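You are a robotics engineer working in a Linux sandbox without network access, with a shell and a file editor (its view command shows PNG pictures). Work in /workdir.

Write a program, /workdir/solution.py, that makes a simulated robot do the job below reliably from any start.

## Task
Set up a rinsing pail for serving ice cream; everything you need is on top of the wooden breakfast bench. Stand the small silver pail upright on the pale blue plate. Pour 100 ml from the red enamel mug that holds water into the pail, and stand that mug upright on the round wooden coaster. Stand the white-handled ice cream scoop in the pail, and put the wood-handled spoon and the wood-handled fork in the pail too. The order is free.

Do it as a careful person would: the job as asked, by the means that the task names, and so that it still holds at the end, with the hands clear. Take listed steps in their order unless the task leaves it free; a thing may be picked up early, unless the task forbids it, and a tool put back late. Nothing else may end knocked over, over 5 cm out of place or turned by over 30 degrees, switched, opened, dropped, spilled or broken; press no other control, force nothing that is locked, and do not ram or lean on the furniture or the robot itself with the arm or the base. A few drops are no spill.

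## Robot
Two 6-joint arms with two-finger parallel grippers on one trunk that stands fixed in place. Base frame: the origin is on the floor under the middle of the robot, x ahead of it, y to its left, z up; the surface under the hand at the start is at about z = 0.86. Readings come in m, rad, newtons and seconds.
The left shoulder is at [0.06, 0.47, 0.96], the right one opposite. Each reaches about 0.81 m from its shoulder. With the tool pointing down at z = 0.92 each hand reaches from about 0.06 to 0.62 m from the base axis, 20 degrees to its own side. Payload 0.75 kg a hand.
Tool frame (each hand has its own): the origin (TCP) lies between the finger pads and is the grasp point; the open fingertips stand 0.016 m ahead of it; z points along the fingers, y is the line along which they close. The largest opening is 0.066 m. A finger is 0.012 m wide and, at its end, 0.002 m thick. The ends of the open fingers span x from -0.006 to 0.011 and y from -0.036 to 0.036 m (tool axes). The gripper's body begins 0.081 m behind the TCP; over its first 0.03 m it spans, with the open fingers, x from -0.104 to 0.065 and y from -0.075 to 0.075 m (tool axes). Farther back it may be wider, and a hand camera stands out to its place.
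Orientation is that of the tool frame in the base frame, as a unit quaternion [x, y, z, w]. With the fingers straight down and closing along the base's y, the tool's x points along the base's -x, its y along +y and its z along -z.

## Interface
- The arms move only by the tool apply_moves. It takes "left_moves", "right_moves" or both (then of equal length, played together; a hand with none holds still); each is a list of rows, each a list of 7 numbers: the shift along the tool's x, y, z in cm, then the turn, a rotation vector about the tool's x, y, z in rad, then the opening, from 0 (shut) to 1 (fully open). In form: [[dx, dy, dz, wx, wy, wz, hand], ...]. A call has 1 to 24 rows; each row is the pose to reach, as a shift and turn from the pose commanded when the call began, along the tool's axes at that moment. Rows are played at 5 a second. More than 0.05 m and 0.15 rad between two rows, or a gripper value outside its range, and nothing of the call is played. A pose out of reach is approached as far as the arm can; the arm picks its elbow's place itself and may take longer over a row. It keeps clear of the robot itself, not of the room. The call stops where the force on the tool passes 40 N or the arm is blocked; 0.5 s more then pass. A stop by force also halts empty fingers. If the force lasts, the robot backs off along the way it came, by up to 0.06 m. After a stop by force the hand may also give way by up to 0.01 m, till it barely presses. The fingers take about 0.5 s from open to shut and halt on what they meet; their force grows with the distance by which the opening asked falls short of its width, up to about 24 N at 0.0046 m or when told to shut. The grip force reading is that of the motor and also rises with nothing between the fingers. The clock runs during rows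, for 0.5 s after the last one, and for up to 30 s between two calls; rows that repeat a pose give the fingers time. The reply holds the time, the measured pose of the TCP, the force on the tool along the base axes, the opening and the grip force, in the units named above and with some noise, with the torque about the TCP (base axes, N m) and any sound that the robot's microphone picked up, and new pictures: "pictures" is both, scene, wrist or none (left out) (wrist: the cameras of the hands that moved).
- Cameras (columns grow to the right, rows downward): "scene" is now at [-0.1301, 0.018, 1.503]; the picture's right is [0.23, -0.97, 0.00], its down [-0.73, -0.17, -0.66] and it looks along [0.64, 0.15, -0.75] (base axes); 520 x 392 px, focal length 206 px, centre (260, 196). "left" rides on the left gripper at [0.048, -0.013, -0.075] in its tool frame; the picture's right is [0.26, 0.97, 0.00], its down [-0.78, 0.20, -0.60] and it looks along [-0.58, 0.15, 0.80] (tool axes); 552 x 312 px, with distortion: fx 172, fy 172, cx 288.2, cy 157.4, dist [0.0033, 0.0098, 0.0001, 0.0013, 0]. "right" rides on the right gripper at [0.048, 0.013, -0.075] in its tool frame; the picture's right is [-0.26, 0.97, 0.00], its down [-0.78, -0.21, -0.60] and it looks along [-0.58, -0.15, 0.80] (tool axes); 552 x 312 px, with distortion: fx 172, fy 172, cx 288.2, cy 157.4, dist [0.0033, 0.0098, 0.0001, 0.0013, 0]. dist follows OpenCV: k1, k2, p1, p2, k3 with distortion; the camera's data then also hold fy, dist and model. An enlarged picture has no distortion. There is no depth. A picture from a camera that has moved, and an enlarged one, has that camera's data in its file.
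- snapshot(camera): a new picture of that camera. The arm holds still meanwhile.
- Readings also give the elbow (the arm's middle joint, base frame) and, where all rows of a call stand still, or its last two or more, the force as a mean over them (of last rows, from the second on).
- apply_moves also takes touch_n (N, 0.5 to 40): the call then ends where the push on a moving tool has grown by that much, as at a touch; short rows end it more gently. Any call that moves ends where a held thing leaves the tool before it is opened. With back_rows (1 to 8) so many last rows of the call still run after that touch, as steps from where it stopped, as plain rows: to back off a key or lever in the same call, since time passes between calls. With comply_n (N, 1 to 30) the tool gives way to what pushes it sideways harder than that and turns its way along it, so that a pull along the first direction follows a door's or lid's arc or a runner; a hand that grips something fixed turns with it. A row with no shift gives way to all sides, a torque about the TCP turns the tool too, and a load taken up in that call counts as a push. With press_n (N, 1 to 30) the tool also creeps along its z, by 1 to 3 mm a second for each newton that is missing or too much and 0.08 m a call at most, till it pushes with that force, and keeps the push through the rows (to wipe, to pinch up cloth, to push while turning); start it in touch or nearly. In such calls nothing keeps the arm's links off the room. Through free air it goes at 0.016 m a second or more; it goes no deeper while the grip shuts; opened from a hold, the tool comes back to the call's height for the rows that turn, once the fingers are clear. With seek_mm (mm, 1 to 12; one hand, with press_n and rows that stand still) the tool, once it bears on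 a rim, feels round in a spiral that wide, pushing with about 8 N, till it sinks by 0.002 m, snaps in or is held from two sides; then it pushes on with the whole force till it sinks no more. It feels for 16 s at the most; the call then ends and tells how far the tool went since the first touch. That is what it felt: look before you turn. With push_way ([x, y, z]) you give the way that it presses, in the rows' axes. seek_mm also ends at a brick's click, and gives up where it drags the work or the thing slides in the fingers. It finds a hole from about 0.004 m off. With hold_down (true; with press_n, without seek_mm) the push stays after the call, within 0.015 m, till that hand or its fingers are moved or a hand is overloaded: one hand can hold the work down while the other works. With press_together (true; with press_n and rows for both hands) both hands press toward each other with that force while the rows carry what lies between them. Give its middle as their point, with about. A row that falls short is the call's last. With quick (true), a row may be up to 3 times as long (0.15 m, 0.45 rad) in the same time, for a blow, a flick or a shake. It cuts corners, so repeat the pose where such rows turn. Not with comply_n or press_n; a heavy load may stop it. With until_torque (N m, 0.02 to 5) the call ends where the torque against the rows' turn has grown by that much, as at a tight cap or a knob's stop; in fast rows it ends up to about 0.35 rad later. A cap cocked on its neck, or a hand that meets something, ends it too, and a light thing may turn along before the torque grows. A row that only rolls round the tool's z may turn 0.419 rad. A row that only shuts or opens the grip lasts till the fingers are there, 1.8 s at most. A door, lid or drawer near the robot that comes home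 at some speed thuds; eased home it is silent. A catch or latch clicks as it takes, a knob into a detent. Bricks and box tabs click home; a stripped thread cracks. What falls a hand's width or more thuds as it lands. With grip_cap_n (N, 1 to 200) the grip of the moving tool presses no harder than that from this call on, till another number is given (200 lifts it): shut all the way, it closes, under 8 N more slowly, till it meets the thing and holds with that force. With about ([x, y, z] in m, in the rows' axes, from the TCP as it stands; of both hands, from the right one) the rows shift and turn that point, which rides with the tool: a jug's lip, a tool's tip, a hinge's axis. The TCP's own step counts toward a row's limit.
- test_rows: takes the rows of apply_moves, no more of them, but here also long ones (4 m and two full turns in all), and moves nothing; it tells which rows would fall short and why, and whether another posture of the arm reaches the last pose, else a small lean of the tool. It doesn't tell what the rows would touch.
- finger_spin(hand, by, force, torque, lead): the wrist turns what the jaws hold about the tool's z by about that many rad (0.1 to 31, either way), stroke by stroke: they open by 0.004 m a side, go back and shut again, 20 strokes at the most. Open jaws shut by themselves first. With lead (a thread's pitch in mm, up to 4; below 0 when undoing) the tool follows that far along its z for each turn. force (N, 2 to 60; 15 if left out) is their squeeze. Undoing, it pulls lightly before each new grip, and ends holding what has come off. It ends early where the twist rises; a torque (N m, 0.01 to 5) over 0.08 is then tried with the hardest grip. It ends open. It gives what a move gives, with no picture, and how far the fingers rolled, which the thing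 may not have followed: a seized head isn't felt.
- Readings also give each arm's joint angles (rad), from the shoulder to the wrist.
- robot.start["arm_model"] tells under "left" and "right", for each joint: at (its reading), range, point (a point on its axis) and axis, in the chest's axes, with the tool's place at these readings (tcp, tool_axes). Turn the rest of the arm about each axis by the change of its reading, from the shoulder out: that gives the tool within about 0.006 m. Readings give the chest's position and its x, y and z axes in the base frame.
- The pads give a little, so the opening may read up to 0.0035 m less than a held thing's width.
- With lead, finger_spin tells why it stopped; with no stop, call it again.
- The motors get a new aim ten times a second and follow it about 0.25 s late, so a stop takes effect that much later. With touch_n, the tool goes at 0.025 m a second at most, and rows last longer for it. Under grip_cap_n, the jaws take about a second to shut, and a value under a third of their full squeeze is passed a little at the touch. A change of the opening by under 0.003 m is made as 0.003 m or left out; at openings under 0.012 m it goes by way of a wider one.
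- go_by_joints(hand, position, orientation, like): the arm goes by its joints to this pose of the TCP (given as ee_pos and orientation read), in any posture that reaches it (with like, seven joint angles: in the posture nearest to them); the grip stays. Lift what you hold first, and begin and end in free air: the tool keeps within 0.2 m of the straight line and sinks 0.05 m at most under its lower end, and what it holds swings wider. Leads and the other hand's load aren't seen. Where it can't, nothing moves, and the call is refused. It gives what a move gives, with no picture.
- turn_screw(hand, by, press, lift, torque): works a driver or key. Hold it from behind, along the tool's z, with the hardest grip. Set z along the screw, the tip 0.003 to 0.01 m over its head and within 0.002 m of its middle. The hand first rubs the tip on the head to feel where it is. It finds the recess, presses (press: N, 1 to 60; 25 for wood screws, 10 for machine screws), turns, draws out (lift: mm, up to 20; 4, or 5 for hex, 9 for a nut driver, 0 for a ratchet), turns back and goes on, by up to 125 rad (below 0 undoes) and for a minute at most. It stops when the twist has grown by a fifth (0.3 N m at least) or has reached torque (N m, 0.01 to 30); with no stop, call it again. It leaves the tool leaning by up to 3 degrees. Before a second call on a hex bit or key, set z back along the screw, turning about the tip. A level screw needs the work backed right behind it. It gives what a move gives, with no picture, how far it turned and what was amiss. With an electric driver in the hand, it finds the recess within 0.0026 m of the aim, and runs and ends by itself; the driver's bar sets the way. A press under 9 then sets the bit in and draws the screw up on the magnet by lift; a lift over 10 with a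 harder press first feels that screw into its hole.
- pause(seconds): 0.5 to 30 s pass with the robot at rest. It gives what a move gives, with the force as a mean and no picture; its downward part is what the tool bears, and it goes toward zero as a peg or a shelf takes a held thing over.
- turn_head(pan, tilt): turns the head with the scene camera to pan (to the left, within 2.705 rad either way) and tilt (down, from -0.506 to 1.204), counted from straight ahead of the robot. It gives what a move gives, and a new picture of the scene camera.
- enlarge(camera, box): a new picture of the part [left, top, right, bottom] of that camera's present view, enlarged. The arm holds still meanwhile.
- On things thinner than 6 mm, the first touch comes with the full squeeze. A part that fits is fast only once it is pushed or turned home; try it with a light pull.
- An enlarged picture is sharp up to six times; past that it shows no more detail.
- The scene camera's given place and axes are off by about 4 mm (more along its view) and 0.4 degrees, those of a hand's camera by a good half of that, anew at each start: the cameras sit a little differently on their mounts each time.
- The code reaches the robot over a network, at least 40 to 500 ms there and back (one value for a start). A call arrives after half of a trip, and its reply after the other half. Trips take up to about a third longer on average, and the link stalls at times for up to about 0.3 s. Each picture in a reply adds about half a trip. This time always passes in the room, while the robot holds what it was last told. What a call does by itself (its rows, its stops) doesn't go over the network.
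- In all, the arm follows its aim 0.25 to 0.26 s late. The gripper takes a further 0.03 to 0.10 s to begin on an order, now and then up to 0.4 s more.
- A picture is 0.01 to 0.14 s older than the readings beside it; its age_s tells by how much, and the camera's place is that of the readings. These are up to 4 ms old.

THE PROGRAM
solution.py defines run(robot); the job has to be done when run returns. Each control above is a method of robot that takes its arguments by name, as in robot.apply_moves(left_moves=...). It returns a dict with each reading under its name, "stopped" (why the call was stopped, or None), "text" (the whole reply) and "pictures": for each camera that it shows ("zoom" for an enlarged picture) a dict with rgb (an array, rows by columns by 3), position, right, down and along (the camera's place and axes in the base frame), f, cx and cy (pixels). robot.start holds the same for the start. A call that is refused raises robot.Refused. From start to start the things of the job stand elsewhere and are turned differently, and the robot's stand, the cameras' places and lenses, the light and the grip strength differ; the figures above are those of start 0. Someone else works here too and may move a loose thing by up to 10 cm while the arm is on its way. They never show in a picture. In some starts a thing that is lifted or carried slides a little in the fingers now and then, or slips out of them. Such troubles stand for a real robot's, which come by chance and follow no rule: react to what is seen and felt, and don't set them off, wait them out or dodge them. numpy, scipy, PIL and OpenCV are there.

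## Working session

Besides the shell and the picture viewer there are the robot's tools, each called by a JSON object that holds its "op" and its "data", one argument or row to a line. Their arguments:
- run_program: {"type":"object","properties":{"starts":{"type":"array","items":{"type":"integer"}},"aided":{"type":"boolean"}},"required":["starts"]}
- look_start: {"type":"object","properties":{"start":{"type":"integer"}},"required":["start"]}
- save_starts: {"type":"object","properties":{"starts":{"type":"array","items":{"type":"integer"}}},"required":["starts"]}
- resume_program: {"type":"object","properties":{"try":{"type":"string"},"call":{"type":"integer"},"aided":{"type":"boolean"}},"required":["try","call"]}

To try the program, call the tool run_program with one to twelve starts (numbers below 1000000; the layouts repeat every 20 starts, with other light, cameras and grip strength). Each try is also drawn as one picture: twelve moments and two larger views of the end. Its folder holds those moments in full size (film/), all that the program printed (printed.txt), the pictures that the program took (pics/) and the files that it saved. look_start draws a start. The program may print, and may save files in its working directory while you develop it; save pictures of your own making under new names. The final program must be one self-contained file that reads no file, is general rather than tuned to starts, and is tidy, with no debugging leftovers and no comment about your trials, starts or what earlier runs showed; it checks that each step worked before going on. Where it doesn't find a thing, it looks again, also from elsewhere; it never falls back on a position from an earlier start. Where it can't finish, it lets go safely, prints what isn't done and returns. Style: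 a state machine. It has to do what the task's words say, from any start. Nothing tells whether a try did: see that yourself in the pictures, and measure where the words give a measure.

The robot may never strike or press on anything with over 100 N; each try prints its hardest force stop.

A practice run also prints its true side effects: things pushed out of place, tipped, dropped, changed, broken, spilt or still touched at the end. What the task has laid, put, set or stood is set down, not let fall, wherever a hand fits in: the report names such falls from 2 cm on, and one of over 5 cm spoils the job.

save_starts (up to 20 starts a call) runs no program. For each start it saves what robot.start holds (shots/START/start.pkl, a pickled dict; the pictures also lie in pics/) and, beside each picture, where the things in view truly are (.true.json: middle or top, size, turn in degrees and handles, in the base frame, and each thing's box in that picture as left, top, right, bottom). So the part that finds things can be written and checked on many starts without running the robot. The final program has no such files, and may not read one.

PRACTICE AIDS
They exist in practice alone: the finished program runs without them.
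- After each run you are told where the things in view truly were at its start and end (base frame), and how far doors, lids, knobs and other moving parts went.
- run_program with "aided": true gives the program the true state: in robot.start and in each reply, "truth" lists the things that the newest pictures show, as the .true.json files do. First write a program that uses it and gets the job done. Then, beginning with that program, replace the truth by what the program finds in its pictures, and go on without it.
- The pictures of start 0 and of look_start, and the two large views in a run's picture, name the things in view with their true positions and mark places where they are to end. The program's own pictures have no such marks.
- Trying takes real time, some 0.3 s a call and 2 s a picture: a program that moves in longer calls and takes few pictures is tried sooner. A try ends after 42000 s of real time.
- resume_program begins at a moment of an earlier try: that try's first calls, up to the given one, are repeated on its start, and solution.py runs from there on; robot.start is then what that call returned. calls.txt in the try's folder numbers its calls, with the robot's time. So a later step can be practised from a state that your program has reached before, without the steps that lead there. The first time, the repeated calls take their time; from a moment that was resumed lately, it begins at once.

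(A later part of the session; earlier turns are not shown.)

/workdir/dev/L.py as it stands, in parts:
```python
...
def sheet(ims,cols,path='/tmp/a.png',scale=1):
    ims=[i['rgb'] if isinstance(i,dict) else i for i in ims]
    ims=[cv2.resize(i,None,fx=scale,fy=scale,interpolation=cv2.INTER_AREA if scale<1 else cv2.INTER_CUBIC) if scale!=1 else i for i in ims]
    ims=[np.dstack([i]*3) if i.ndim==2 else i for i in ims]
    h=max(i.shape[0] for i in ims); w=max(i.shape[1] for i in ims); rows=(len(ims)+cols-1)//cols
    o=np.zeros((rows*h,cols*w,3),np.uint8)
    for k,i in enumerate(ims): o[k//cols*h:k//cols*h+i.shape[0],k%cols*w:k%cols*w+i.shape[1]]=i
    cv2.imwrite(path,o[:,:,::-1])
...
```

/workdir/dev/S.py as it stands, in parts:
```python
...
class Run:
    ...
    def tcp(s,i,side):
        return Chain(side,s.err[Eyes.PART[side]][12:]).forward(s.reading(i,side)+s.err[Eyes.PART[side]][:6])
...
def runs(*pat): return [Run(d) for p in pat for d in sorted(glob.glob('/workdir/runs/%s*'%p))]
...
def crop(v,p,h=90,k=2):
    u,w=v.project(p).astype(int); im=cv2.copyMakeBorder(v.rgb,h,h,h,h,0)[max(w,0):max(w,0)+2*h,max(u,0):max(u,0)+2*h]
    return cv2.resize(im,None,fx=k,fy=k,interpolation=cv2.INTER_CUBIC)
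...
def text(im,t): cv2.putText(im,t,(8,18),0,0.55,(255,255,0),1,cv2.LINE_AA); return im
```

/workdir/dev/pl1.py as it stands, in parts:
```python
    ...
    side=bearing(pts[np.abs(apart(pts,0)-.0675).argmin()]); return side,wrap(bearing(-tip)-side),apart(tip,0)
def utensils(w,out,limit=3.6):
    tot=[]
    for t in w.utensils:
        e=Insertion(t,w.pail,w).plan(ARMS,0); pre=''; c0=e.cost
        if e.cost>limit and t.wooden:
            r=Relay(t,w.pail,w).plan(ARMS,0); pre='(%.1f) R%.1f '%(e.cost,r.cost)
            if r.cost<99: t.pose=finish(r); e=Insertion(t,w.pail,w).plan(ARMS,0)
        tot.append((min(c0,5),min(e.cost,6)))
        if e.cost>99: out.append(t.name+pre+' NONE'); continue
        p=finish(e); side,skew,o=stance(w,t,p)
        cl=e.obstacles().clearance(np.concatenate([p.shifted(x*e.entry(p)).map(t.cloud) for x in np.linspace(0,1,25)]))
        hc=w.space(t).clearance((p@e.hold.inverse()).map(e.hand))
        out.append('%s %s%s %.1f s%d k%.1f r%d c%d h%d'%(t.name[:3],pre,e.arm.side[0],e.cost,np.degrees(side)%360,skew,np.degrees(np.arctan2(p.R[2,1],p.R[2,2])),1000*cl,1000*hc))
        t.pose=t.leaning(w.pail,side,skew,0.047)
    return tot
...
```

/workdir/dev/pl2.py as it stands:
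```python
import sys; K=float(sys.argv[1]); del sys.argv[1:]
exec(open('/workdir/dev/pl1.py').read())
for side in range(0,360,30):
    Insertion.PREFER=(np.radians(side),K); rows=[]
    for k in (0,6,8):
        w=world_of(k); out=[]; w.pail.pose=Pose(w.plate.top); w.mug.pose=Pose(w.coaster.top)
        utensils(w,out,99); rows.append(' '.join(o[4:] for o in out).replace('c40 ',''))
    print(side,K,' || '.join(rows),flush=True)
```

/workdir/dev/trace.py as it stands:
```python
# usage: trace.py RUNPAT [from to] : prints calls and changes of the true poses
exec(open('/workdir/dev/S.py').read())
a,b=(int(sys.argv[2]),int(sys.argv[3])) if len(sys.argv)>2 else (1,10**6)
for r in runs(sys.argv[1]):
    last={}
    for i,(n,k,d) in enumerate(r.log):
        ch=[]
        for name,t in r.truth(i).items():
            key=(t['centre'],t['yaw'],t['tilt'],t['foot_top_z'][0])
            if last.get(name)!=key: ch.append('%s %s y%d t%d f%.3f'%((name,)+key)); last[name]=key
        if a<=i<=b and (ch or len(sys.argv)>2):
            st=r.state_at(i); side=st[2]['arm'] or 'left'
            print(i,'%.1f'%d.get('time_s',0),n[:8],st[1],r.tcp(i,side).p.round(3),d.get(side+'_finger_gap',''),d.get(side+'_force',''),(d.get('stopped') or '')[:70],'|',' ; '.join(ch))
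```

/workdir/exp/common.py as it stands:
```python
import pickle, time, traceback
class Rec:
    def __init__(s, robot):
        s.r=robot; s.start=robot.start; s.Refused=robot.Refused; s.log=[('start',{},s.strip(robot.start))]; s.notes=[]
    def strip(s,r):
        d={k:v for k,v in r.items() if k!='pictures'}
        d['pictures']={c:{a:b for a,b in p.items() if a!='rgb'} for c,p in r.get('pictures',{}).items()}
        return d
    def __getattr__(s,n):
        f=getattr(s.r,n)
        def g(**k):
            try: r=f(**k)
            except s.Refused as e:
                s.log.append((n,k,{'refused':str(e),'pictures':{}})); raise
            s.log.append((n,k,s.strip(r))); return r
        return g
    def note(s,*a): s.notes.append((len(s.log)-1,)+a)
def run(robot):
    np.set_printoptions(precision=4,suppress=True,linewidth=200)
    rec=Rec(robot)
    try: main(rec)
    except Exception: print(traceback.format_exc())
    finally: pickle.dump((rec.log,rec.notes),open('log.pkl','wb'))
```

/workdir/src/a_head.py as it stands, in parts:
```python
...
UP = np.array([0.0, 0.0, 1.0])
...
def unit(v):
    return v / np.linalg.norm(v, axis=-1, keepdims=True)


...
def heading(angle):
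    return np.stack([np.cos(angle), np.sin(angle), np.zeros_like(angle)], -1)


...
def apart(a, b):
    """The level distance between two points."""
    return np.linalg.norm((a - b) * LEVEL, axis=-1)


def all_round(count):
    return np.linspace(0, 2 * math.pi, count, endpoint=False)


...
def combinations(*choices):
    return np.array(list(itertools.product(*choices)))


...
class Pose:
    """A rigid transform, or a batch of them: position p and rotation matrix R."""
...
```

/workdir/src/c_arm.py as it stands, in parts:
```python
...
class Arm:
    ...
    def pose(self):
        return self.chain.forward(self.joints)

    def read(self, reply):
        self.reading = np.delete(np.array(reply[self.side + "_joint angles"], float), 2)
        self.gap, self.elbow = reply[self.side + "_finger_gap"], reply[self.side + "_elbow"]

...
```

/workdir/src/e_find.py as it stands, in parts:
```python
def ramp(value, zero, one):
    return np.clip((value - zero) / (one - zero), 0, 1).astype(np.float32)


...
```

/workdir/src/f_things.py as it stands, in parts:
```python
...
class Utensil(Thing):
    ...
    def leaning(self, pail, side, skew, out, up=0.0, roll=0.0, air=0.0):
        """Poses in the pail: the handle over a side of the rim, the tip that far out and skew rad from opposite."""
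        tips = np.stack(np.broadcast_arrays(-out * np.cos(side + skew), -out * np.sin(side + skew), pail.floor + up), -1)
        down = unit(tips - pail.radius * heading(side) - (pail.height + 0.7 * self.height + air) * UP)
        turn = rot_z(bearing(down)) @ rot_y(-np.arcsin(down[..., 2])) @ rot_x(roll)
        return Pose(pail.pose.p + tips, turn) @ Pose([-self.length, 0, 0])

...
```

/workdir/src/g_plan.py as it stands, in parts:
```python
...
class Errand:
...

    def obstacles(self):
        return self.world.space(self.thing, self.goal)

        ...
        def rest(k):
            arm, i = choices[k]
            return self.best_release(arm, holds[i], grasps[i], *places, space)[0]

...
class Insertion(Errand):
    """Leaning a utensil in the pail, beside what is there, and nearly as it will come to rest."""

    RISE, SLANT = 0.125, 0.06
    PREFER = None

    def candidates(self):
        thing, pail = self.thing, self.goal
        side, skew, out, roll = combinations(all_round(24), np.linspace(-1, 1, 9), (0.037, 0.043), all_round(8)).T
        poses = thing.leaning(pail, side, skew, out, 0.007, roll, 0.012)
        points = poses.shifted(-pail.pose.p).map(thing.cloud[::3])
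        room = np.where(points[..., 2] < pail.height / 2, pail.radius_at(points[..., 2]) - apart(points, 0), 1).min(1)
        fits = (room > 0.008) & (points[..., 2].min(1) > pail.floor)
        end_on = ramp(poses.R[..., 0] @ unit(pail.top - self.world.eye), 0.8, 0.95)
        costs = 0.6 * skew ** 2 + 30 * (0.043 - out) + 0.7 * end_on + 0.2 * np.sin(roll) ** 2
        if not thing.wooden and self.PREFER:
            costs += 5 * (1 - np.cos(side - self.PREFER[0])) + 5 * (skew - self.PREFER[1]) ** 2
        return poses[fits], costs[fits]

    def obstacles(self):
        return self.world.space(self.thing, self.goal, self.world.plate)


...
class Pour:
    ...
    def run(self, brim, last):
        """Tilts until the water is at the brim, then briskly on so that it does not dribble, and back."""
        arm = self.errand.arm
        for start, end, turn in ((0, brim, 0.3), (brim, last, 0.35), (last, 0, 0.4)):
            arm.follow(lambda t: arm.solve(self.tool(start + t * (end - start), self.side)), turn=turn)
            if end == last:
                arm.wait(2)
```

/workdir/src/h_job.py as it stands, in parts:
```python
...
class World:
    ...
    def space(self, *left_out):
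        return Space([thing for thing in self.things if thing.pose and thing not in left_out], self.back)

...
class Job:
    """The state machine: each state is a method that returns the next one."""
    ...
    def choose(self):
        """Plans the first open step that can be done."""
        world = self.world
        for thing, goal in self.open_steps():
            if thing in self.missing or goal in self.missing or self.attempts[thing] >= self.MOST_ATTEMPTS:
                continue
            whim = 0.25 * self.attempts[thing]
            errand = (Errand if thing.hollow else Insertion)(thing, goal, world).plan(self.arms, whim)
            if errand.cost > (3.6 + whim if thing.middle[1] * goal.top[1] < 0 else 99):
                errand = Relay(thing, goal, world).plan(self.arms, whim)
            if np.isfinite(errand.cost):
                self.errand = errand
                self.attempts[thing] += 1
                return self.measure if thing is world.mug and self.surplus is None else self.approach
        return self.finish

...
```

```bash
cd /workdir && python3 - <<'E'
p='src/g_plan.py'; s=open(p).read()
a=s.index('        side, skew, out, roll = comb'); b=s.index('    def obstacles(self):\n        return self.world.space(self.thing, self.goal, self.world.plate)')
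s=s[:a]+'''        side, skew, up, roll = combinations(all_round(24), np.linspace(-1, 1, 7), (0, 0.012, 0.024), all_round(8)).T
        poses = thing.leaning(pail, side, skew, 0.046 - 0.35 * thing.wide.max() + 0.15 * up, 0.008 + up, roll, 0.012)
        end_on = ramp(poses.R[..., 0] @ unit(pail.top - self.world.eye), 0.8, 0.95)
        costs = 0.3 * skew ** 2 + 30 * up + 0.7 * end_on + 0.2 * np.sin(roll) ** 2
        if not thing.wooden and self.PREFER:
            costs += 20 * (1 - np.cos(side - self.PREFER[0])) + 20 * (skew - self.PREFER[1]) ** 2
        return poses, costs

'''+s[b:]
open(p,'w').write(s)
E
sed -i 's/range(0,360,30)/(330,0,30,60,90,120)/' dev/pl2.py
(python3 dev/pl2.py 0.67; python3 dev/pl2.py 1) > /tmp/e1.txt 2>&1 & (python3 dev/pl2.py -0.67;python3 dev/pl2.py -1) > /tmp/e2.txt 2>&1; wait; cat /tmp/e1.txt /tmp/e2.txt | sed -E 's/ r-?[0-9]+//g; s/(l [0-9.]+) s[0-9]+ k-?[0-9.]+ h[0-9]+/\1/g'
```

```text
330 0.67 l 2.2 r 3.1 s119 k1.0 c20 h16 r 3.9 s240 k1.0 c8 h24 || l 2.0 r 3.2 s119 k1.0 c20 h16 r 3.8 s255 k1.0 c12 h29 || l 2.6 r 4.7 s149 k0.3 c12 h11 r 7.2 s270 k1.0 c5 h26
0 0.67 l 2.2 r 3.4 s179 k0.7 c21 h23 r 5.4 s254 k0.0 c5 h19 || l 2.0 r 3.5 s270 k0.7 c15 h34 r 3.7 s240 k0.3 c11 h20 || l 2.5 r 4.3 s285 k0.7 c12 h34 r 4.3 s239 k0.7 c19 h21
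30 0.67 l 2.3 r 3.1 s255 k1.0 c18 h36 r 3.9 s225 k0.7 c12 h17 || l 2.1 r 3.1 s300 k0.7 c19 h37 r 3.4 s254 k0.7 c17 h25 || l 2.4 r 3.9 s285 k0.7 c18 h34 r 4.4 s240 k1.0 c17 h25
60 0.67 l 2.4 r 2.7 s254 k1.0 c21 h30 r 3.8 s285 k0.0 c10 h14 || l 2.1 r 2.7 s300 k0.7 c20 h29 r 3.5 s255 k1.0 c17 h29 || l 2.8 r 3.6 s285 k1.0 c18 h33 r 3.8 s240 k1.0 c15 h19
90 0.67 l 2.6 r 2.5 s254 k1.0 c28 h30 r 4.2 s225 k1.0 c10 h20 || l 2.3 r 2.4 s299 k1.0 c24 h27 r 3.3 s239 k0.7 c11 h11 || l 2.5 r 3.2 s284 k1.0 c21 h25 r 4.1 s240 k1.0 c10 h13
120 0.67 l 3.0 r 2.4 s314 k1.0 c28 h18 r 3.4 s240 k1.0 c11 h14 || l 2.5 r 2.2 s314 k1.0 c28 h27 r 3.2 s240 k1.0 c11 h15 || l 2.7 r 3.0 s284 k1.0 c28 h25 r 4.6 s255 k1.0 c10 h18
330 1.0 l 2.3 r 3.0 s119 k1.0 c25 h16 r 3.6 s255 k1.0 c12 h24 || l 2.1 r 3.1 s119 k1.0 c25 h16 r 3.4 s255 k1.0 c12 h24 || l 2.7 r 4.3 s149 k0.3 c16 h11 r 4.8 s285 k1.0 c9 h26
0 1.0 l 2.3 r 3.0 s269 k0.3 c16 h29 r 4.1 s210 k1.0 c15 h24 || l 2.1 r 3.1 s300 k0.7 c18 h37 r 3.3 s254 k0.7 c19 h25 || l 2.7 r 3.9 s285 k0.7 c18 h34 r 4.2 s165 k1.0 c21 h14
30 1.0 l 2.5 r 2.7 s254 k1.0 c21 h30 r 3.8 s284 k0.0 c9 h10 || l 2.2 r 2.8 s300 k0.7 c19 h29 r 3.3 s254 k0.7 c19 h25 || l 2.6 r 3.6 s285 k0.7 c18 h30 r 4.3 s239 k0.7 c19 h21
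60 1.0 l 2.5 r 2.5 s254 k1.0 c29 h30 r 3.8 s300 k-0.3 c10 h12 || l 2.2 r 2.3 s299 k1.0 c24 h27 r 3.0 s240 k0.7 c16 h17 || l 3.0 r 3.2 s284 k1.0 c21 h25 r 3.8 s240 k1.0 c17 h19
90 1.0 l 2.7 r 2.4 s314 k1.0 c28 h18 r 3.0 s240 k1.0 c17 h18 || l 2.2 r 2.2 s299 k1.0 c32 h27 r 3.1 s240 k0.7 c16 h17 || l 2.8 r 3.0 s284 k1.0 c29 h25 r 3.8 s240 k1.0 c16 h19
120 1.0 l 3.0 r 2.3 s314 k1.0 c35 h18 r 3.2 s255 k1.0 c14 h18 || l 2.6 r 2.1 s314 k1.0 c35 h27 r 3.0 s255 k1.0 c14 h18 || l 3.2 r 2.9 s299 k0.7 c28 h23 r 4.7 s240 k1.0 c9 h19
330 -0.67 l 2.3 r 2.6 s150 k-0.7 c21 h25 r 4.7 s164 k-1.0 c7 h18 || l 1.8 r 2.5 s150 k-0.7 c21 h25 r 4.5 s179 k-1.0 c8 h24 || l 2.3 r 3.4 s299 k1.0 c18 h23 r 5.7 s194 k-0.7 c5 h16
0 -0.67 l 2.2 r 2.8 s165 k-1.0 c28 h19 r 4.0 s135 k-0.0 c10 h12 || l 1.9 r 2.7 s165 k-1.0 c28 h27 r 4.0 s135 k-0.0 c10 h12 || l 2.2 r 3.6 s180 k-1.0 c25 h25 r 5.1 s224 k-1.0 c13 h20
30 -0.67 l 2.2 r 3.0 s165 k-1.0 c19 h19 r 3.7 s269 k-1.0 c12 h15 || l 1.9 r 3.0 s165 k-1.0 c19 h27 r 3.5 s269 k-1.0 c12 h15 || l 2.4 r 3.9 s180 k-1.0 c16 h25 r 4.7 s254 k-1.0 c14 h20
60 -0.67 l 2.3 r 3.5 s164 k-1.0 c15 h22 r 3.2 s269 k-1.0 c19 h17 || l 2.0 r 3.3 s164 k-0.7 c23 h21 r 3.4 s284 k-1.0 c11 h17 || l 2.4 r 4.2 s179 k-0.7 c21 h34 r 4.8 s239 k-1.0 c12 h19
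90 -0.67 l 2.3 r 3.0 s285 k-0.7 c16 h23 r 5.8 s149 k-1.0 c5 h9 || l 2.1 r 3.1 s285 k-0.7 c16 h23 r 5.5 s239 k-0.3 c4 h23 || l 2.3 r 4.5 s179 k-0.7 c15 h34 r 3.8 s299 k-1.0 c16 h14
120 -0.67 l 2.6 r 2.6 s300 k-0.7 c21 h23 l 5.1 s329 k-1.0 c8 h10 || l 2.2 r 2.7 s300 k-0.7 c21 h23 r 4.9 s284 k-0.3 c6 h11 || l 2.4 r 4.9 s314 k-1.0 c28 h13 r 4.9 s269 k0.0 c8 h19
330 -1.0 l 2.4 r 2.4 s150 k-0.7 c28 h25 r 4.5 s179 k-1.0 c12 h24 || l 1.9 r 2.4 s150 k-0.7 c28 h25 r 4.1 s179 k-1.0 c12 h24 || l 2.3 r 3.1 s284 k1.0 c26 h25 r 5.0 s255 k1.0 c9 h18
0 -1.0 l 2.4 r 2.5 s150 k-0.7 c22 h25 r 4.2 s239 k-1.0 c11 h16 || l 2.0 r 2.4 s314 k1.0 c21 h26 r 3.6 s285 k1.0 c16 h28 || l 2.3 r 3.3 s299 k1.0 c19 h24 r 5.2 s164 k-0.3 c8 h16
30 -1.0 l 2.3 r 2.8 s165 k-1.0 c28 h19 r 3.4 s269 k-1.0 c16 h15 || l 2.0 r 2.7 s165 k-1.0 c28 h27 r 3.2 s269 k-1.0 c16 h15 || l 2.4 r 3.6 s180 k-1.0 c25 h25 r 4.3 s239 k-1.0 c15 h13
60 -1.0 l 2.3 r 3.1 s165 k-1.0 c18 h19 r 3.1 s284 k-1.0 c15 h17 || l 2.0 r 3.0 s165 k-0.7 c18 h23 r 2.9 s269 k-1.0 c15 h20 || l 2.5 r 3.9 s180 k-1.0 c17 h25 r 4.3 s239 k-1.0 c15 h13
90 -1.0 l 2.4 r 2.8 s285 k-0.7 c21 h23 r 4.9 s179 k-1.0 c7 h14 || l 2.2 r 2.9 s285 k-0.7 c21 h23 r 4.9 s179 k-1.0 c7 h14 || l 2.4 r 4.2 s179 k-0.7 c21 h34 r 3.6 s314 k-1.0 c15 h10
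120 -1.0 l 2.6 r 2.5 s300 k-0.7 c28 h23 r 4.3 s270 k0.3 c6 h11 || l 2.4 r 2.6 s300 k-0.7 c28 h23 r 4.2 s270 k0.3 c6 h11 || l 2.5 r 4.5 s179 k-0.7 c14 h34 r 3.5 s314 k-1.0 c21 h13
```

```bash
cd /workdir && python3 - <<'E'
p='src/g_plan.py'; s=open(p).read()
a=s.index('        costs = 0.3 * skew'); b=s.index('    def obstacles(self):\n        return self.world.space(self.thing, self.goal, self.world.plate)')
s=s[:a]+'''        off_seat = ramp(np.hypot(apart(heading(side), heading(self.SIDES[thing.name])), skew - self.SKEW), 0.1, 0.8)
        return poses, off_seat + 30 * up + 0.5 * end_on + 0.2 * np.sin(roll) ** 2

'''+s[b:]
s=s.replace('    PREFER = None\n','    SIDES, SKEW = {"scoop": 1.0, "fork": 5.2, "spoon": 4.3}, 0.9\n').replace('np.linspace(-1, 1, 7)','np.linspace(-0.9, 0.9, 7)')
s=s.replace('''    """Leaning a utensil in the pail, beside what is there, and nearly as it will come to rest."""''','''    """Leaning a utensil in the pail nearly as it will rest. Skewed alike, all three reach the floor past each other."""''')
open(p,'w').write(s)
E
sed -i 's/limit=3.6/limit=4.6/' dev/pl1.py; sed -i 's/3.6 + whim/4.6 + whim/' src/h_job.py
python3 dev/pl1.py 0 10 > /tmp/e1.txt 2>&1 & python3 dev/pl1.py 10 20 > /tmp/e2.txt 2>&1; wait; cat /tmp/e1.txt /tmp/e2.txt
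cat > exp/aid.py <<'E'
def main(robot):
    job=Job(robot)
    def hook(name):
        f=getattr(job,name)
        def g(*a,**k):
            e=job.errand
            robot.note('state',name,dict(errors=job.eyes.errors.copy(),poses={t.name:(t.pose.p,t.pose.R) for t in job.world.things if t.pose},thing=e and e.thing.name,arm=e and e.arm and e.arm.side,hold=e and e.hold and (e.hold.p,e.hold.R),kind=type(e).__name__,cost=e and e.cost,filling=job.filling,missing=[t.name for t in job.missing]))
            out=f(*a,**k)
            if name in('gauge','has_moved'): robot.note('result',name,out)
            return out
        g.__name__=name
        setattr(job,name,g)
    for n,f in list(vars(Job).items()):
        if callable(f) and n not in('run','__init__','open_steps','pour_is_due'): hook(n)
    try: job.run()
    finally: robot.note('errors',job.eyes.errors.copy())
E
dev/mk.sh src/*.py exp/common.py exp/aid.py
```

```text
0 l 1.5 | l 1.5 | sco l 2.5 s59 k0.9 r45 c40 h18 | for r 2.5 s300 k0.9 r-45 c21 h17 | spo r 3.1 s240 k0.9 r180 c18 h23 12s
1 l 1.5 | l 1.5 | sco l 2.1 s59 k0.9 r135 c40 h25 | for r 2.6 s300 k0.9 r-45 c21 h17 | spo r 2.9 s240 k0.9 r180 c18 h22 12s
2 l 1.5 | l 1.5 | sco l 2.3 s59 k0.9 r45 c40 h18 | for r 3.0 s300 k0.9 r-90 c20 h32 | spo r 4.2 s240 k0.9 r180 c18 h18 12s
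3 r 1.5 | l 1.5 | sco l 2.4 s59 k0.9 r89 c40 h13 | for r 2.1 s300 k0.9 r-45 c21 h25 | spo r 3.4 s255 k0.9 r180 c15 h22 12s
4 l 1.5 | l 1.5 | sco l 2.3 s44 k0.9 r0 c40 h21 | for r 2.8 s270 k0.9 r180 c22 h30 | spo l 3.2 s240 k0.9 r0 c17 h15 13s
5 l 1.5 | l 1.5 | sco l 2.4 s59 k0.9 r135 c40 h16 | for r 2.8 s300 k0.9 r-45 c21 h13 | spo r 3.0 s255 k0.9 r180 c15 h22 12s
6 l 1.5 | l 1.5 | sco l 2.0 s59 k0.9 r135 c40 h26 | for r 2.2 s300 k0.9 r-45 c21 h25 | spo r 3.0 s255 k0.9 r180 c15 h23 12s
7 l 1.5 | l 1.5 | sco l 2.5 s59 k0.9 r89 c40 h13 | for r 2.2 s300 k0.9 r-45 c21 h25 | spo l 2.7 s239 k0.9 r0 c13 h21 12s
8 l 1.5 | l 1.5 | sco l 2.6 s59 k0.9 r89 c40 h13 | for r 3.3 s285 k0.9 r-90 c18 h24 | spo r 3.6 s240 k0.9 r-180 c15 h18 11s
9 l 1.5 | l 1.5 | sco l 1.9 s59 k0.9 r45 c40 h20 | for r 2.8 s300 k0.9 r-90 c20 h32 | spo l 2.5 s240 k0.9 r0 c18 h24 12s
10 l 1.5 | l 1.5 | sco l 2.3 s59 k0.9 r45 c40 h19 | for r 2.3 s300 k0.9 r-45 c21 h32 | spo r 3.1 s255 k0.9 r180 c15 h23 12s
11 r 1.6 | l 1.5 | sco l 2.4 s59 k0.9 r89 c40 h13 | for r 2.2 s300 k0.9 r-45 c21 h25 | spo (4.8) R2.5 l 4.2 s240 k0.9 r-45 c21 h19 14s
12 r 1.6 | l 1.4 | sco l 2.3 s59 k0.9 r45 c40 h18 | for r 2.3 s300 k0.9 r-45 c21 h32 | spo (5.2) R2.3 l 3.6 s255 k0.9 r0 c15 h13 15s
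13 l 1.5 | l 1.5 | sco l 2.3 s59 k0.9 r45 c40 h18 | for r 2.2 s300 k0.9 r-45 c21 h25 | spo r 3.5 s255 k0.9 r180 c15 h13 12s
14 r 1.5 | l 1.4 | sco l 3.7 s14 k0.0 r0 c40 h10 | for r 4.4 s164 k-0.9 r45 c17 h25 | spo (5.4) R2.7 r 5.3 s179 k-0.9 r44 c9 h17 14s
15 l 1.5 | l 1.5 | sco l 2.5 s59 k0.9 r89 c40 h13 | for r 2.2 s300 k0.9 r-45 c21 h25 | spo r 3.6 s255 k0.9 r180 c15 h13 12s
16 l 1.5 | l 1.4 | sco l 2.2 s59 k0.9 r134 c40 h25 | for r 2.7 s300 k0.9 r-45 c21 h17 | spo r 3.5 s239 k0.9 r180 c13 h15 12s
17 l 1.5 | l 1.5 | sco l 2.3 s59 k0.9 r44 c40 h18 | for r 2.7 s285 k0.9 r-90 c18 h29 | spo r 3.1 s240 k0.9 r180 c15 h22 12s
18 l 1.5 | l 1.5 | sco l 2.3 s59 k0.9 r45 c40 h18 | for r 2.3 s300 k0.9 r-45 c21 h25 | spo r 3.3 s255 k0.9 r180 c15 h13 11s
19 r 1.5 | l 1.4 | sco l 2.5 s59 k0.9 r89 c40 h13 | for r 2.1 s300 k0.9 r-45 c21 h25 | spo l 3.6 s255 k0.9 r0 c21 h12 12s
```

{"op": "run_program", "data": {
  "starts": [0,4,8],
  "aided": true
}}

```text
start 0: the program ran to its end; ended at 473 s after 251 calls; force stops 0; side effects: none; picture: runs/019_start0/film.png
truly, at the start (base frame, m): ice pail middle [0.43, -0.03, 0.91], turned 90.0 degrees; dessert plate middle [0.39, 0.15, 0.866], turned 90.0 degrees; enamel camping mug middle [0.422, 0.351, 0.897], turned 81.0 degrees; birch coaster middle [0.424, 0.48, 0.864], turned 97.0 degrees; ice cream scoop middle [0.29, 0.451, 0.873], turned -113.0 degrees; wood-handled spoon middle [0.294, -0.073, 0.864], turned 62.0 degrees; wood-handled fork middle [0.33, -0.209, 0.864], turned 77.0 degrees; enamel water jug middle [0.573, -0.43, 0.945], turned -150.0 degrees; halved orange middle [0.558, 0.205, 0.892], turned 170.0 degrees; halved orange middle [0.558, 0.295, 0.892], turned -150.0 degrees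; batter jug middle [0.583, -0.668, 0.92], turned -110.0 degrees; stoneware mug middle [0.561, 0.025, 0.905], turned -120.0 degrees; ground coffee jar middle [0.57, -0.23, 0.903], turned -90.0 degrees; small cutting board middle [0.6, 0.25, 0.867], turned 90.0 degrees
truly, at the end (base frame, m): ice pail middle [0.399, 0.152, 0.923], turned 84.0 degrees; dessert plate middle [0.39, 0.15, 0.866], turned 90.0 degrees; enamel camping mug middle [0.432, 0.47, 0.906], turned -51.0 degrees; birch coaster middle [0.424, 0.48, 0.864], turned 97.0 degrees; ice cream scoop middle [0.417, 0.167, 0.946], turned -121.0 degrees; wood-handled spoon middle [0.386, 0.14, 0.937], turned 167.0 degrees; wood-handled fork middle [0.402, 0.127, 0.946], turned 44.0 degrees
truly, parts that move: breakfast bench third top drawer slides from 0 (shut) to 710 (open) mm: 0 at the start, 0 to 0 on the way, 0 at the end; coffee mill crank turns from 0 (shut) to 360 (open) degrees: 0 at the start, 0 to 0 on the way, 0 at the end
Setback in carry: the spoon has met something in the pail
Setback in carry: the spoon has met something in the pail
Setback in carry: the spoon has met something in the pail
The rinsing pail is set up.

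start 4: the program ran to its end; ended at 479 s after 250 calls; force stops 0; side effects: none; picture: runs/019_start4/film.png
truly, at the start (base frame, m): ice pail middle [0.38, 0.02, 0.91], turned 90.0 degrees; dessert plate middle [0.34, 0.2, 0.866], turned 90.0 degrees; enamel camping mug middle [0.368, 0.408, 0.897], turned -64.0 degrees; birch coaster middle [0.361, 0.622, 0.864], turned 75.0 degrees; ice cream scoop middle [0.255, 0.466, 0.873], turned -86.0 degrees; wood-handled spoon middle [0.218, 0.002, 0.864], turned 2.0 degrees; wood-handled fork middle [0.271, -0.147, 0.864], turned -82.0 degrees; enamel water jug middle [0.523, -0.38, 0.945], turned -150.0 degrees; batter jug middle [0.533, -0.618, 0.92], turned -110.0 degrees; walnut middle [0.488, 0.482, 0.881], turned 130.0 degrees; halved orange middle [0.508, 0.345, 0.892], turned -150.0 degrees; walnut middle [0.518, 0.466, 0.881], turned -20.0 degrees; walnut middle [0.516, 0.501, 0.881], turned 80.0 degrees; walnut middle [0.549, 0.483, 0.881], turned -170.0 degrees; halved orange middle [0.508, 0.255, 0.892], turned 170.0 degrees; walnut middle [0.548, 0.518, 0.881], turned -70.0 degrees
truly, at the end (base frame, m): ice pail middle [0.338, 0.194, 0.923], turned 117.0 degrees; dessert plate middle [0.34, 0.2, 0.866], turned 90.0 degrees; enamel camping mug middle [0.366, 0.606, 0.906], turned -75.0 degrees; birch coaster middle [0.361, 0.622, 0.864], turned 75.0 degrees; ice cream scoop middle [0.365, 0.209, 0.948], turned -119.0 degrees; wood-handled spoon middle [0.314, 0.18, 0.941], turned 45.0 degrees; wood-handled fork middle [0.329, 0.172, 0.943], turned 169.0 degrees
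truly, parts that move: breakfast bench third top drawer slides from 0 (shut) to 710 (open) mm: 0 at the start, 0 to 0 on the way, 0 at the end; waffle iron switch turns from 0 (shut) to 50 (open) degrees: -0 at the start, -0 to -0 on the way, -0 at the end
Setback in approach: the fork has been moved
The rinsing pail is set up.

start 8: the program ran to its end; ended at 535 s after 304 calls; force stops 0; side effects: none; picture: runs/019_start8/film.png
truly, at the start (base frame, m): ice pail middle [0.48, 0.02, 0.91], turned 90.0 degrees; dessert plate middle [0.44, 0.2, 0.866], turned 90.0 degrees; enamel camping mug middle [0.48, 0.398, 0.897], turned 90.0 degrees; birch coaster middle [0.396, 0.575, 0.864], turned 107.0 degrees; ice cream scoop middle [0.36, 0.41, 0.873], turned 90.0 degrees; wood-handled spoon middle [0.343, -0.149, 0.864], turned 122.0 degrees; wood-handled fork middle [0.386, -0.045, 0.864], turned 90.0 degrees; halved orange middle [0.608, 0.255, 0.892], turned 170.0 degrees; enamel water jug middle [0.623, -0.38, 0.945], turned -150.0 degrees; halved orange middle [0.608, 0.345, 0.892], turned -150.0 degrees; batter jug middle [0.633, -0.618, 0.92], turned -110.0 degrees; walnut middle [0.588, 0.482, 0.881], turned 130.0 degrees; stoneware mug middle [0.611, 0.075, 0.905], turned -120.0 degrees
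truly, at the end (base frame, m): ice pail middle [0.44, 0.195, 0.923], turned 116.0 degrees; dessert plate middle [0.44, 0.2, 0.866], turned 90.0 degrees; enamel camping mug middle [0.401, 0.558, 0.906], turned -75.0 degrees; birch coaster middle [0.396, 0.575, 0.864], turned 107.0 degrees; ice cream scoop middle [0.464, 0.215, 0.951], turned -102.0 degrees; wood-handled spoon middle [0.428, 0.179, 0.942], turned -5.0 degrees; wood-handled fork middle [0.452, 0.178, 0.943], turned 38.0 degrees
truly, parts that move: breakfast bench second top drawer slides from 0 (shut) to 710 (open) mm: 0 at the start, 0 to 0 on the way, 0 at the end; breakfast bench third top drawer slides from 0 (shut) to 710 (open) mm: 0 at the start, 0 to 0 on the way, 0 at the end; coffee mill crank turns from 0 (shut) to 360 (open) degrees: 0 at the start, 0 to 0 on the way, 0 at the end; coffee brewer switch turns from 0 (shut) to 50 (open) degrees: -0 at the start, -0 to -0 on the way, -0 at the end
Setback in approach: the spoon has been moved
The rinsing pail is set up.
```

```bash
cd /workdir && cat > dev/chk.py <<'E'
# usage: chk.py RUNS : summary of each try and a sheet with the last view of pail and mug
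exec(open('/workdir/dev/S.py').read())
ims=[]
for r in runs(*sys.argv[1:]):
    S=r.states(); last=S[-1][2]
    g=[n[3] and round(n[3]) for n in r.notes if n[1]=='result' and n[2]=='gauge']; mv=sum(bool(n[3]) for n in r.notes if n[1]=='result' and n[2]=='has_moved')
    F=max(np.linalg.norm(e[2].get(s+'_force',0)) for e in r.log for s in('left','right'))
    tilt=max([np.degrees(np.arccos((r.tcp(i,'left')@Pose(*r.state_at(i)[2]['hold'])).R[2,2])) for i,e in enumerate(r.log) if e[0]=='pause' and e[1]['seconds']==2]+[0])
    print(r.name,'fill %.0f tilt %.1f gauge'%(last['filling'] or 0,tilt),g,'goalmoves',mv,'F%.0f'%F,' '.join('%s%s:%s%.1f'%(s[2]['thing'][:3],'R'*(s[2]['kind']=='Relay'),s[2]['arm'][0],s[2]['cost']) for s in r.states('approach')))
    v=r.sv(len(r.surveys())-1); P=last['poses']
    im=np.hstack([crop(v,P['mug'][0]+.03*UP,125,1.5)[:,80:-80],crop(v,P['pail'][0]+.07*UP,125,1.5)[:,15:-15]]); ims.append(text(np.ascontiguousarray(im),r.name))
sheet(ims,3)
E
python3 dev/chk.py 019; python3 dev/trace.py 019_start0 214 244 | cut -c1-230
```

```text
019_start0 fill 139 tilt 70.2 gauge [51] goalmoves 0 F31 pai:l1.5 mug:l1.5 sco:l2.3 for:r3.8 spo:r3.7
019_start4 fill 140 tilt 70.3 gauge [50] goalmoves 0 F28 pai:l1.5 mug:l1.5 sco:l2.3 for:r3.4 for:r3.4 spo:l3.3
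019_start8 fill 146 tilt 76.0 gauge [83, 53] goalmoves 0 F34 pai:l1.5 mug:l1.5 sco:l2.5 for:r3.8 spoR:r1.8 spoR:r2.0 spo:l3.6
214 389.8 apply_mo confirm [ 0.358 -0.107  0.878] 0.0385 [3.7, 1.0, 12.6]  | 
215 391.0 pause confirm [ 0.358 -0.107  0.878] 0.0385 [3.5, 1.0, 12.2]  | 
216 0.0 snapshot confirm [ 0.358 -0.107  0.878]    | 
217 393.1 apply_mo take [ 0.358 -0.108  0.878] 0.0255 [-0.2, -4.1, 11.7]  | 
218 394.8 apply_mo take [ 0.358 -0.108  0.878] 0.014 [-0.8, -3.3, 10.9]  | spoon [0.294, -0.073, 0.865] y62 t0 f0.860
219 396.5 apply_mo take [ 0.359 -0.108  0.902] 0.014 [-0.8, 1.0, -9.2]  | spoon [0.296, -0.073, 0.889] y62 t0 f0.883
220 398.2 apply_mo take [ 0.361 -0.108  0.933] 0.014 [-0.4, 0.1, -8.6]  | spoon [0.298, -0.074, 0.918] y62 t1 f0.911
221 405.9 apply_mo travel [ 0.31  -0.005  1.026] 0.014 [16.0, 11.3, -3.0]  | spoon [0.332, 0.069, 1.025] y-17 t72 f1.001
222 411.0 apply_mo travel [0.384 0.009 1.121] 0.014 [13.5, 10.6, -6.3]  | spoon [0.381, 0.075, 1.084] y-175 t140 f1.026
223 412.2 apply_mo travel [0.383 0.009 1.121] 0.014 [14.7, 11.2, -4.3]  | spoon [0.38, 0.075, 1.083] y-175 t140 f1.026
224 413.5 apply_mo travel [0.385 0.008 1.125] 0.014 [0.0, 1.2, -7.9]  | spoon [0.382, 0.074, 1.088] y-175 t141 f1.031
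225 0.0 enlarge has_moved [0.385 0.008 1.125]    | 
226 418.1 apply_mo insert [0.384 0.052 1.011] 0.014 [-9.4, -13.7, 13.1]  | spoon [0.381, 0.119, 0.976] y-175 t142 f0.920
227 421.4 apply_mo insert [0.386 0.009 1.122] 0.014 [11.6, 11.7, -5.1]  | spoon [0.383, 0.075, 1.084] y-175 t140 f1.026
228 425.1 apply_mo travel [0.384 0.01  1.122] 0.014 [14.1, 10.9, -5.3]  | spoon [0.382, 0.076, 1.084] y-175 t140 f1.027
229 0.0 enlarge has_moved [0.384 0.01  1.122]    | 
230 429.7 apply_mo insert [0.385 0.054 1.011] 0.014 [-8.1, -12.6, 13.0]  | spoon [0.381, 0.121, 0.975] y-175 t142 f0.919
231 432.8 apply_mo insert [0.385 0.011 1.117] 0.014 [12.7, 11.1, -6.9]  | spoon [0.382, 0.076, 1.079] y-175 t140 f1.021
232 436.6 apply_mo travel [0.386 0.008 1.122] 0.014 [12.3, 10.2, -4.9]  | spoon [0.383, 0.074, 1.083] y-175 t140 f1.025
233 437.8 apply_mo travel [0.385 0.009 1.121] 0.014 [13.5, 9.6, -6.3]  | spoon [0.382, 0.074, 1.083] y-175 t140 f1.025
234 439.1 apply_mo travel [0.384 0.008 1.124] 0.014 [0.1, 0.8, -7.4]  | spoon [0.381, 0.075, 1.088] y-175 t141 f1.031
235 0.0 enlarge has_moved [0.384 0.008 1.124]    | 
236 443.7 apply_mo insert [0.384 0.052 1.011] 0.014 [-10.1, -13.5, 12.0]  | spoon [0.381, 0.119, 0.975] y-175 t142 f0.919
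237 447.0 apply_mo insert [0.385 0.009 1.12 ] 0.014 [10.8, 9.0, -6.9]  | spoon [0.381, 0.075, 1.082] y-175 t140 f1.024
238 451.1 apply_mo travel [0.35  0.026 1.118] 0.014 [11.1, 10.9, -6.2]  | spoon [0.364, 0.088, 1.075] y169 t136 f1.013
239 452.4 apply_mo travel [0.348 0.026 1.119] 0.014 [5.9, 8.0, -5.0]  | spoon [0.363, 0.088, 1.077] y169 t136 f1.015
240 0.0 enlarge has_moved [0.348 0.026 1.119]    | 
241 457.0 apply_mo insert [0.358 0.068 1.005] 0.014 [-8.7, -12.7, 11.1]  | spoon [0.373, 0.131, 0.965] y169 t137 f0.904
242 458.3 apply_mo let_go [0.359 0.068 1.006] 0.023 [-6.1, -10.2, 10.4]  | scoop [0.417, 0.167, 0.946] y-121 t47 f0.867 ; spoon [0.386, 0.14, 0.937] y167 t137 f0.874 ; fork [0.402, 0.127, 0.946] y44 t43 f0.877
243 459.6 apply_mo let_go [0.359 0.068 1.005] 0.038 [-6.0, -12.2, 8.8]  | 
244 461.6 apply_mo let_go [0.347 0.025 1.009] 0.038 [7.9, 15.0, 2.3]  | 
```

View /tmp/a.png

```text
The path /tmp/a.png does not exist. Please provide a valid path.
```

```bash
cd /workdir && wc -l src/*.py exp/*.py dev/*.py && ls -d runs/* 2>/dev/null | tail -5; ls
```

```text
   154 src/a_head.py
   106 src/b_view.py
   144 src/c_arm.py
   169 src/d_eyes.py
    75 src/e_find.py
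   266 src/f_things.py
   184 src/g_plan.py
   346 src/h_job.py
    16 exp/aid.py
    23 exp/common.py
    29 exp/e1.py
    25 exp/e2.py
     5 exp/e3.py
    74 exp/e4.py
    13 exp/inj.py
    17 exp/p1.py
    15 exp/p2.py
    13 exp/setup.py
    57 exp/simple.py
    22 dev/L.py
   104 dev/S.py
    15 dev/cal1.py
    32 dev/cal2.py
    37 dev/cal3.py
    30 dev/cal4.py
    12 dev/chk.py
    29 dev/ev1.py
    21 dev/ev2.py
    26 dev/ev3.py
    26 dev/ev4.py
    16 dev/fric.py
    15 dev/inhand.py
    19 dev/inject.py
    10 dev/lay.py
    37 dev/pl1.py
     8 dev/pl2.py
    74 dev/reg.py
     2 dev/showp.py
    15 dev/tfind.py
    11 dev/tools_show.py
    13 dev/trace.py
    11 dev/tut.py
  2316 total
runs/018_start8
runs/018_start9
runs/019_start0
runs/019_start4
runs/019_start8
__pycache__
dev
exp
pics
runs
shots
solution.py
src
start0
```

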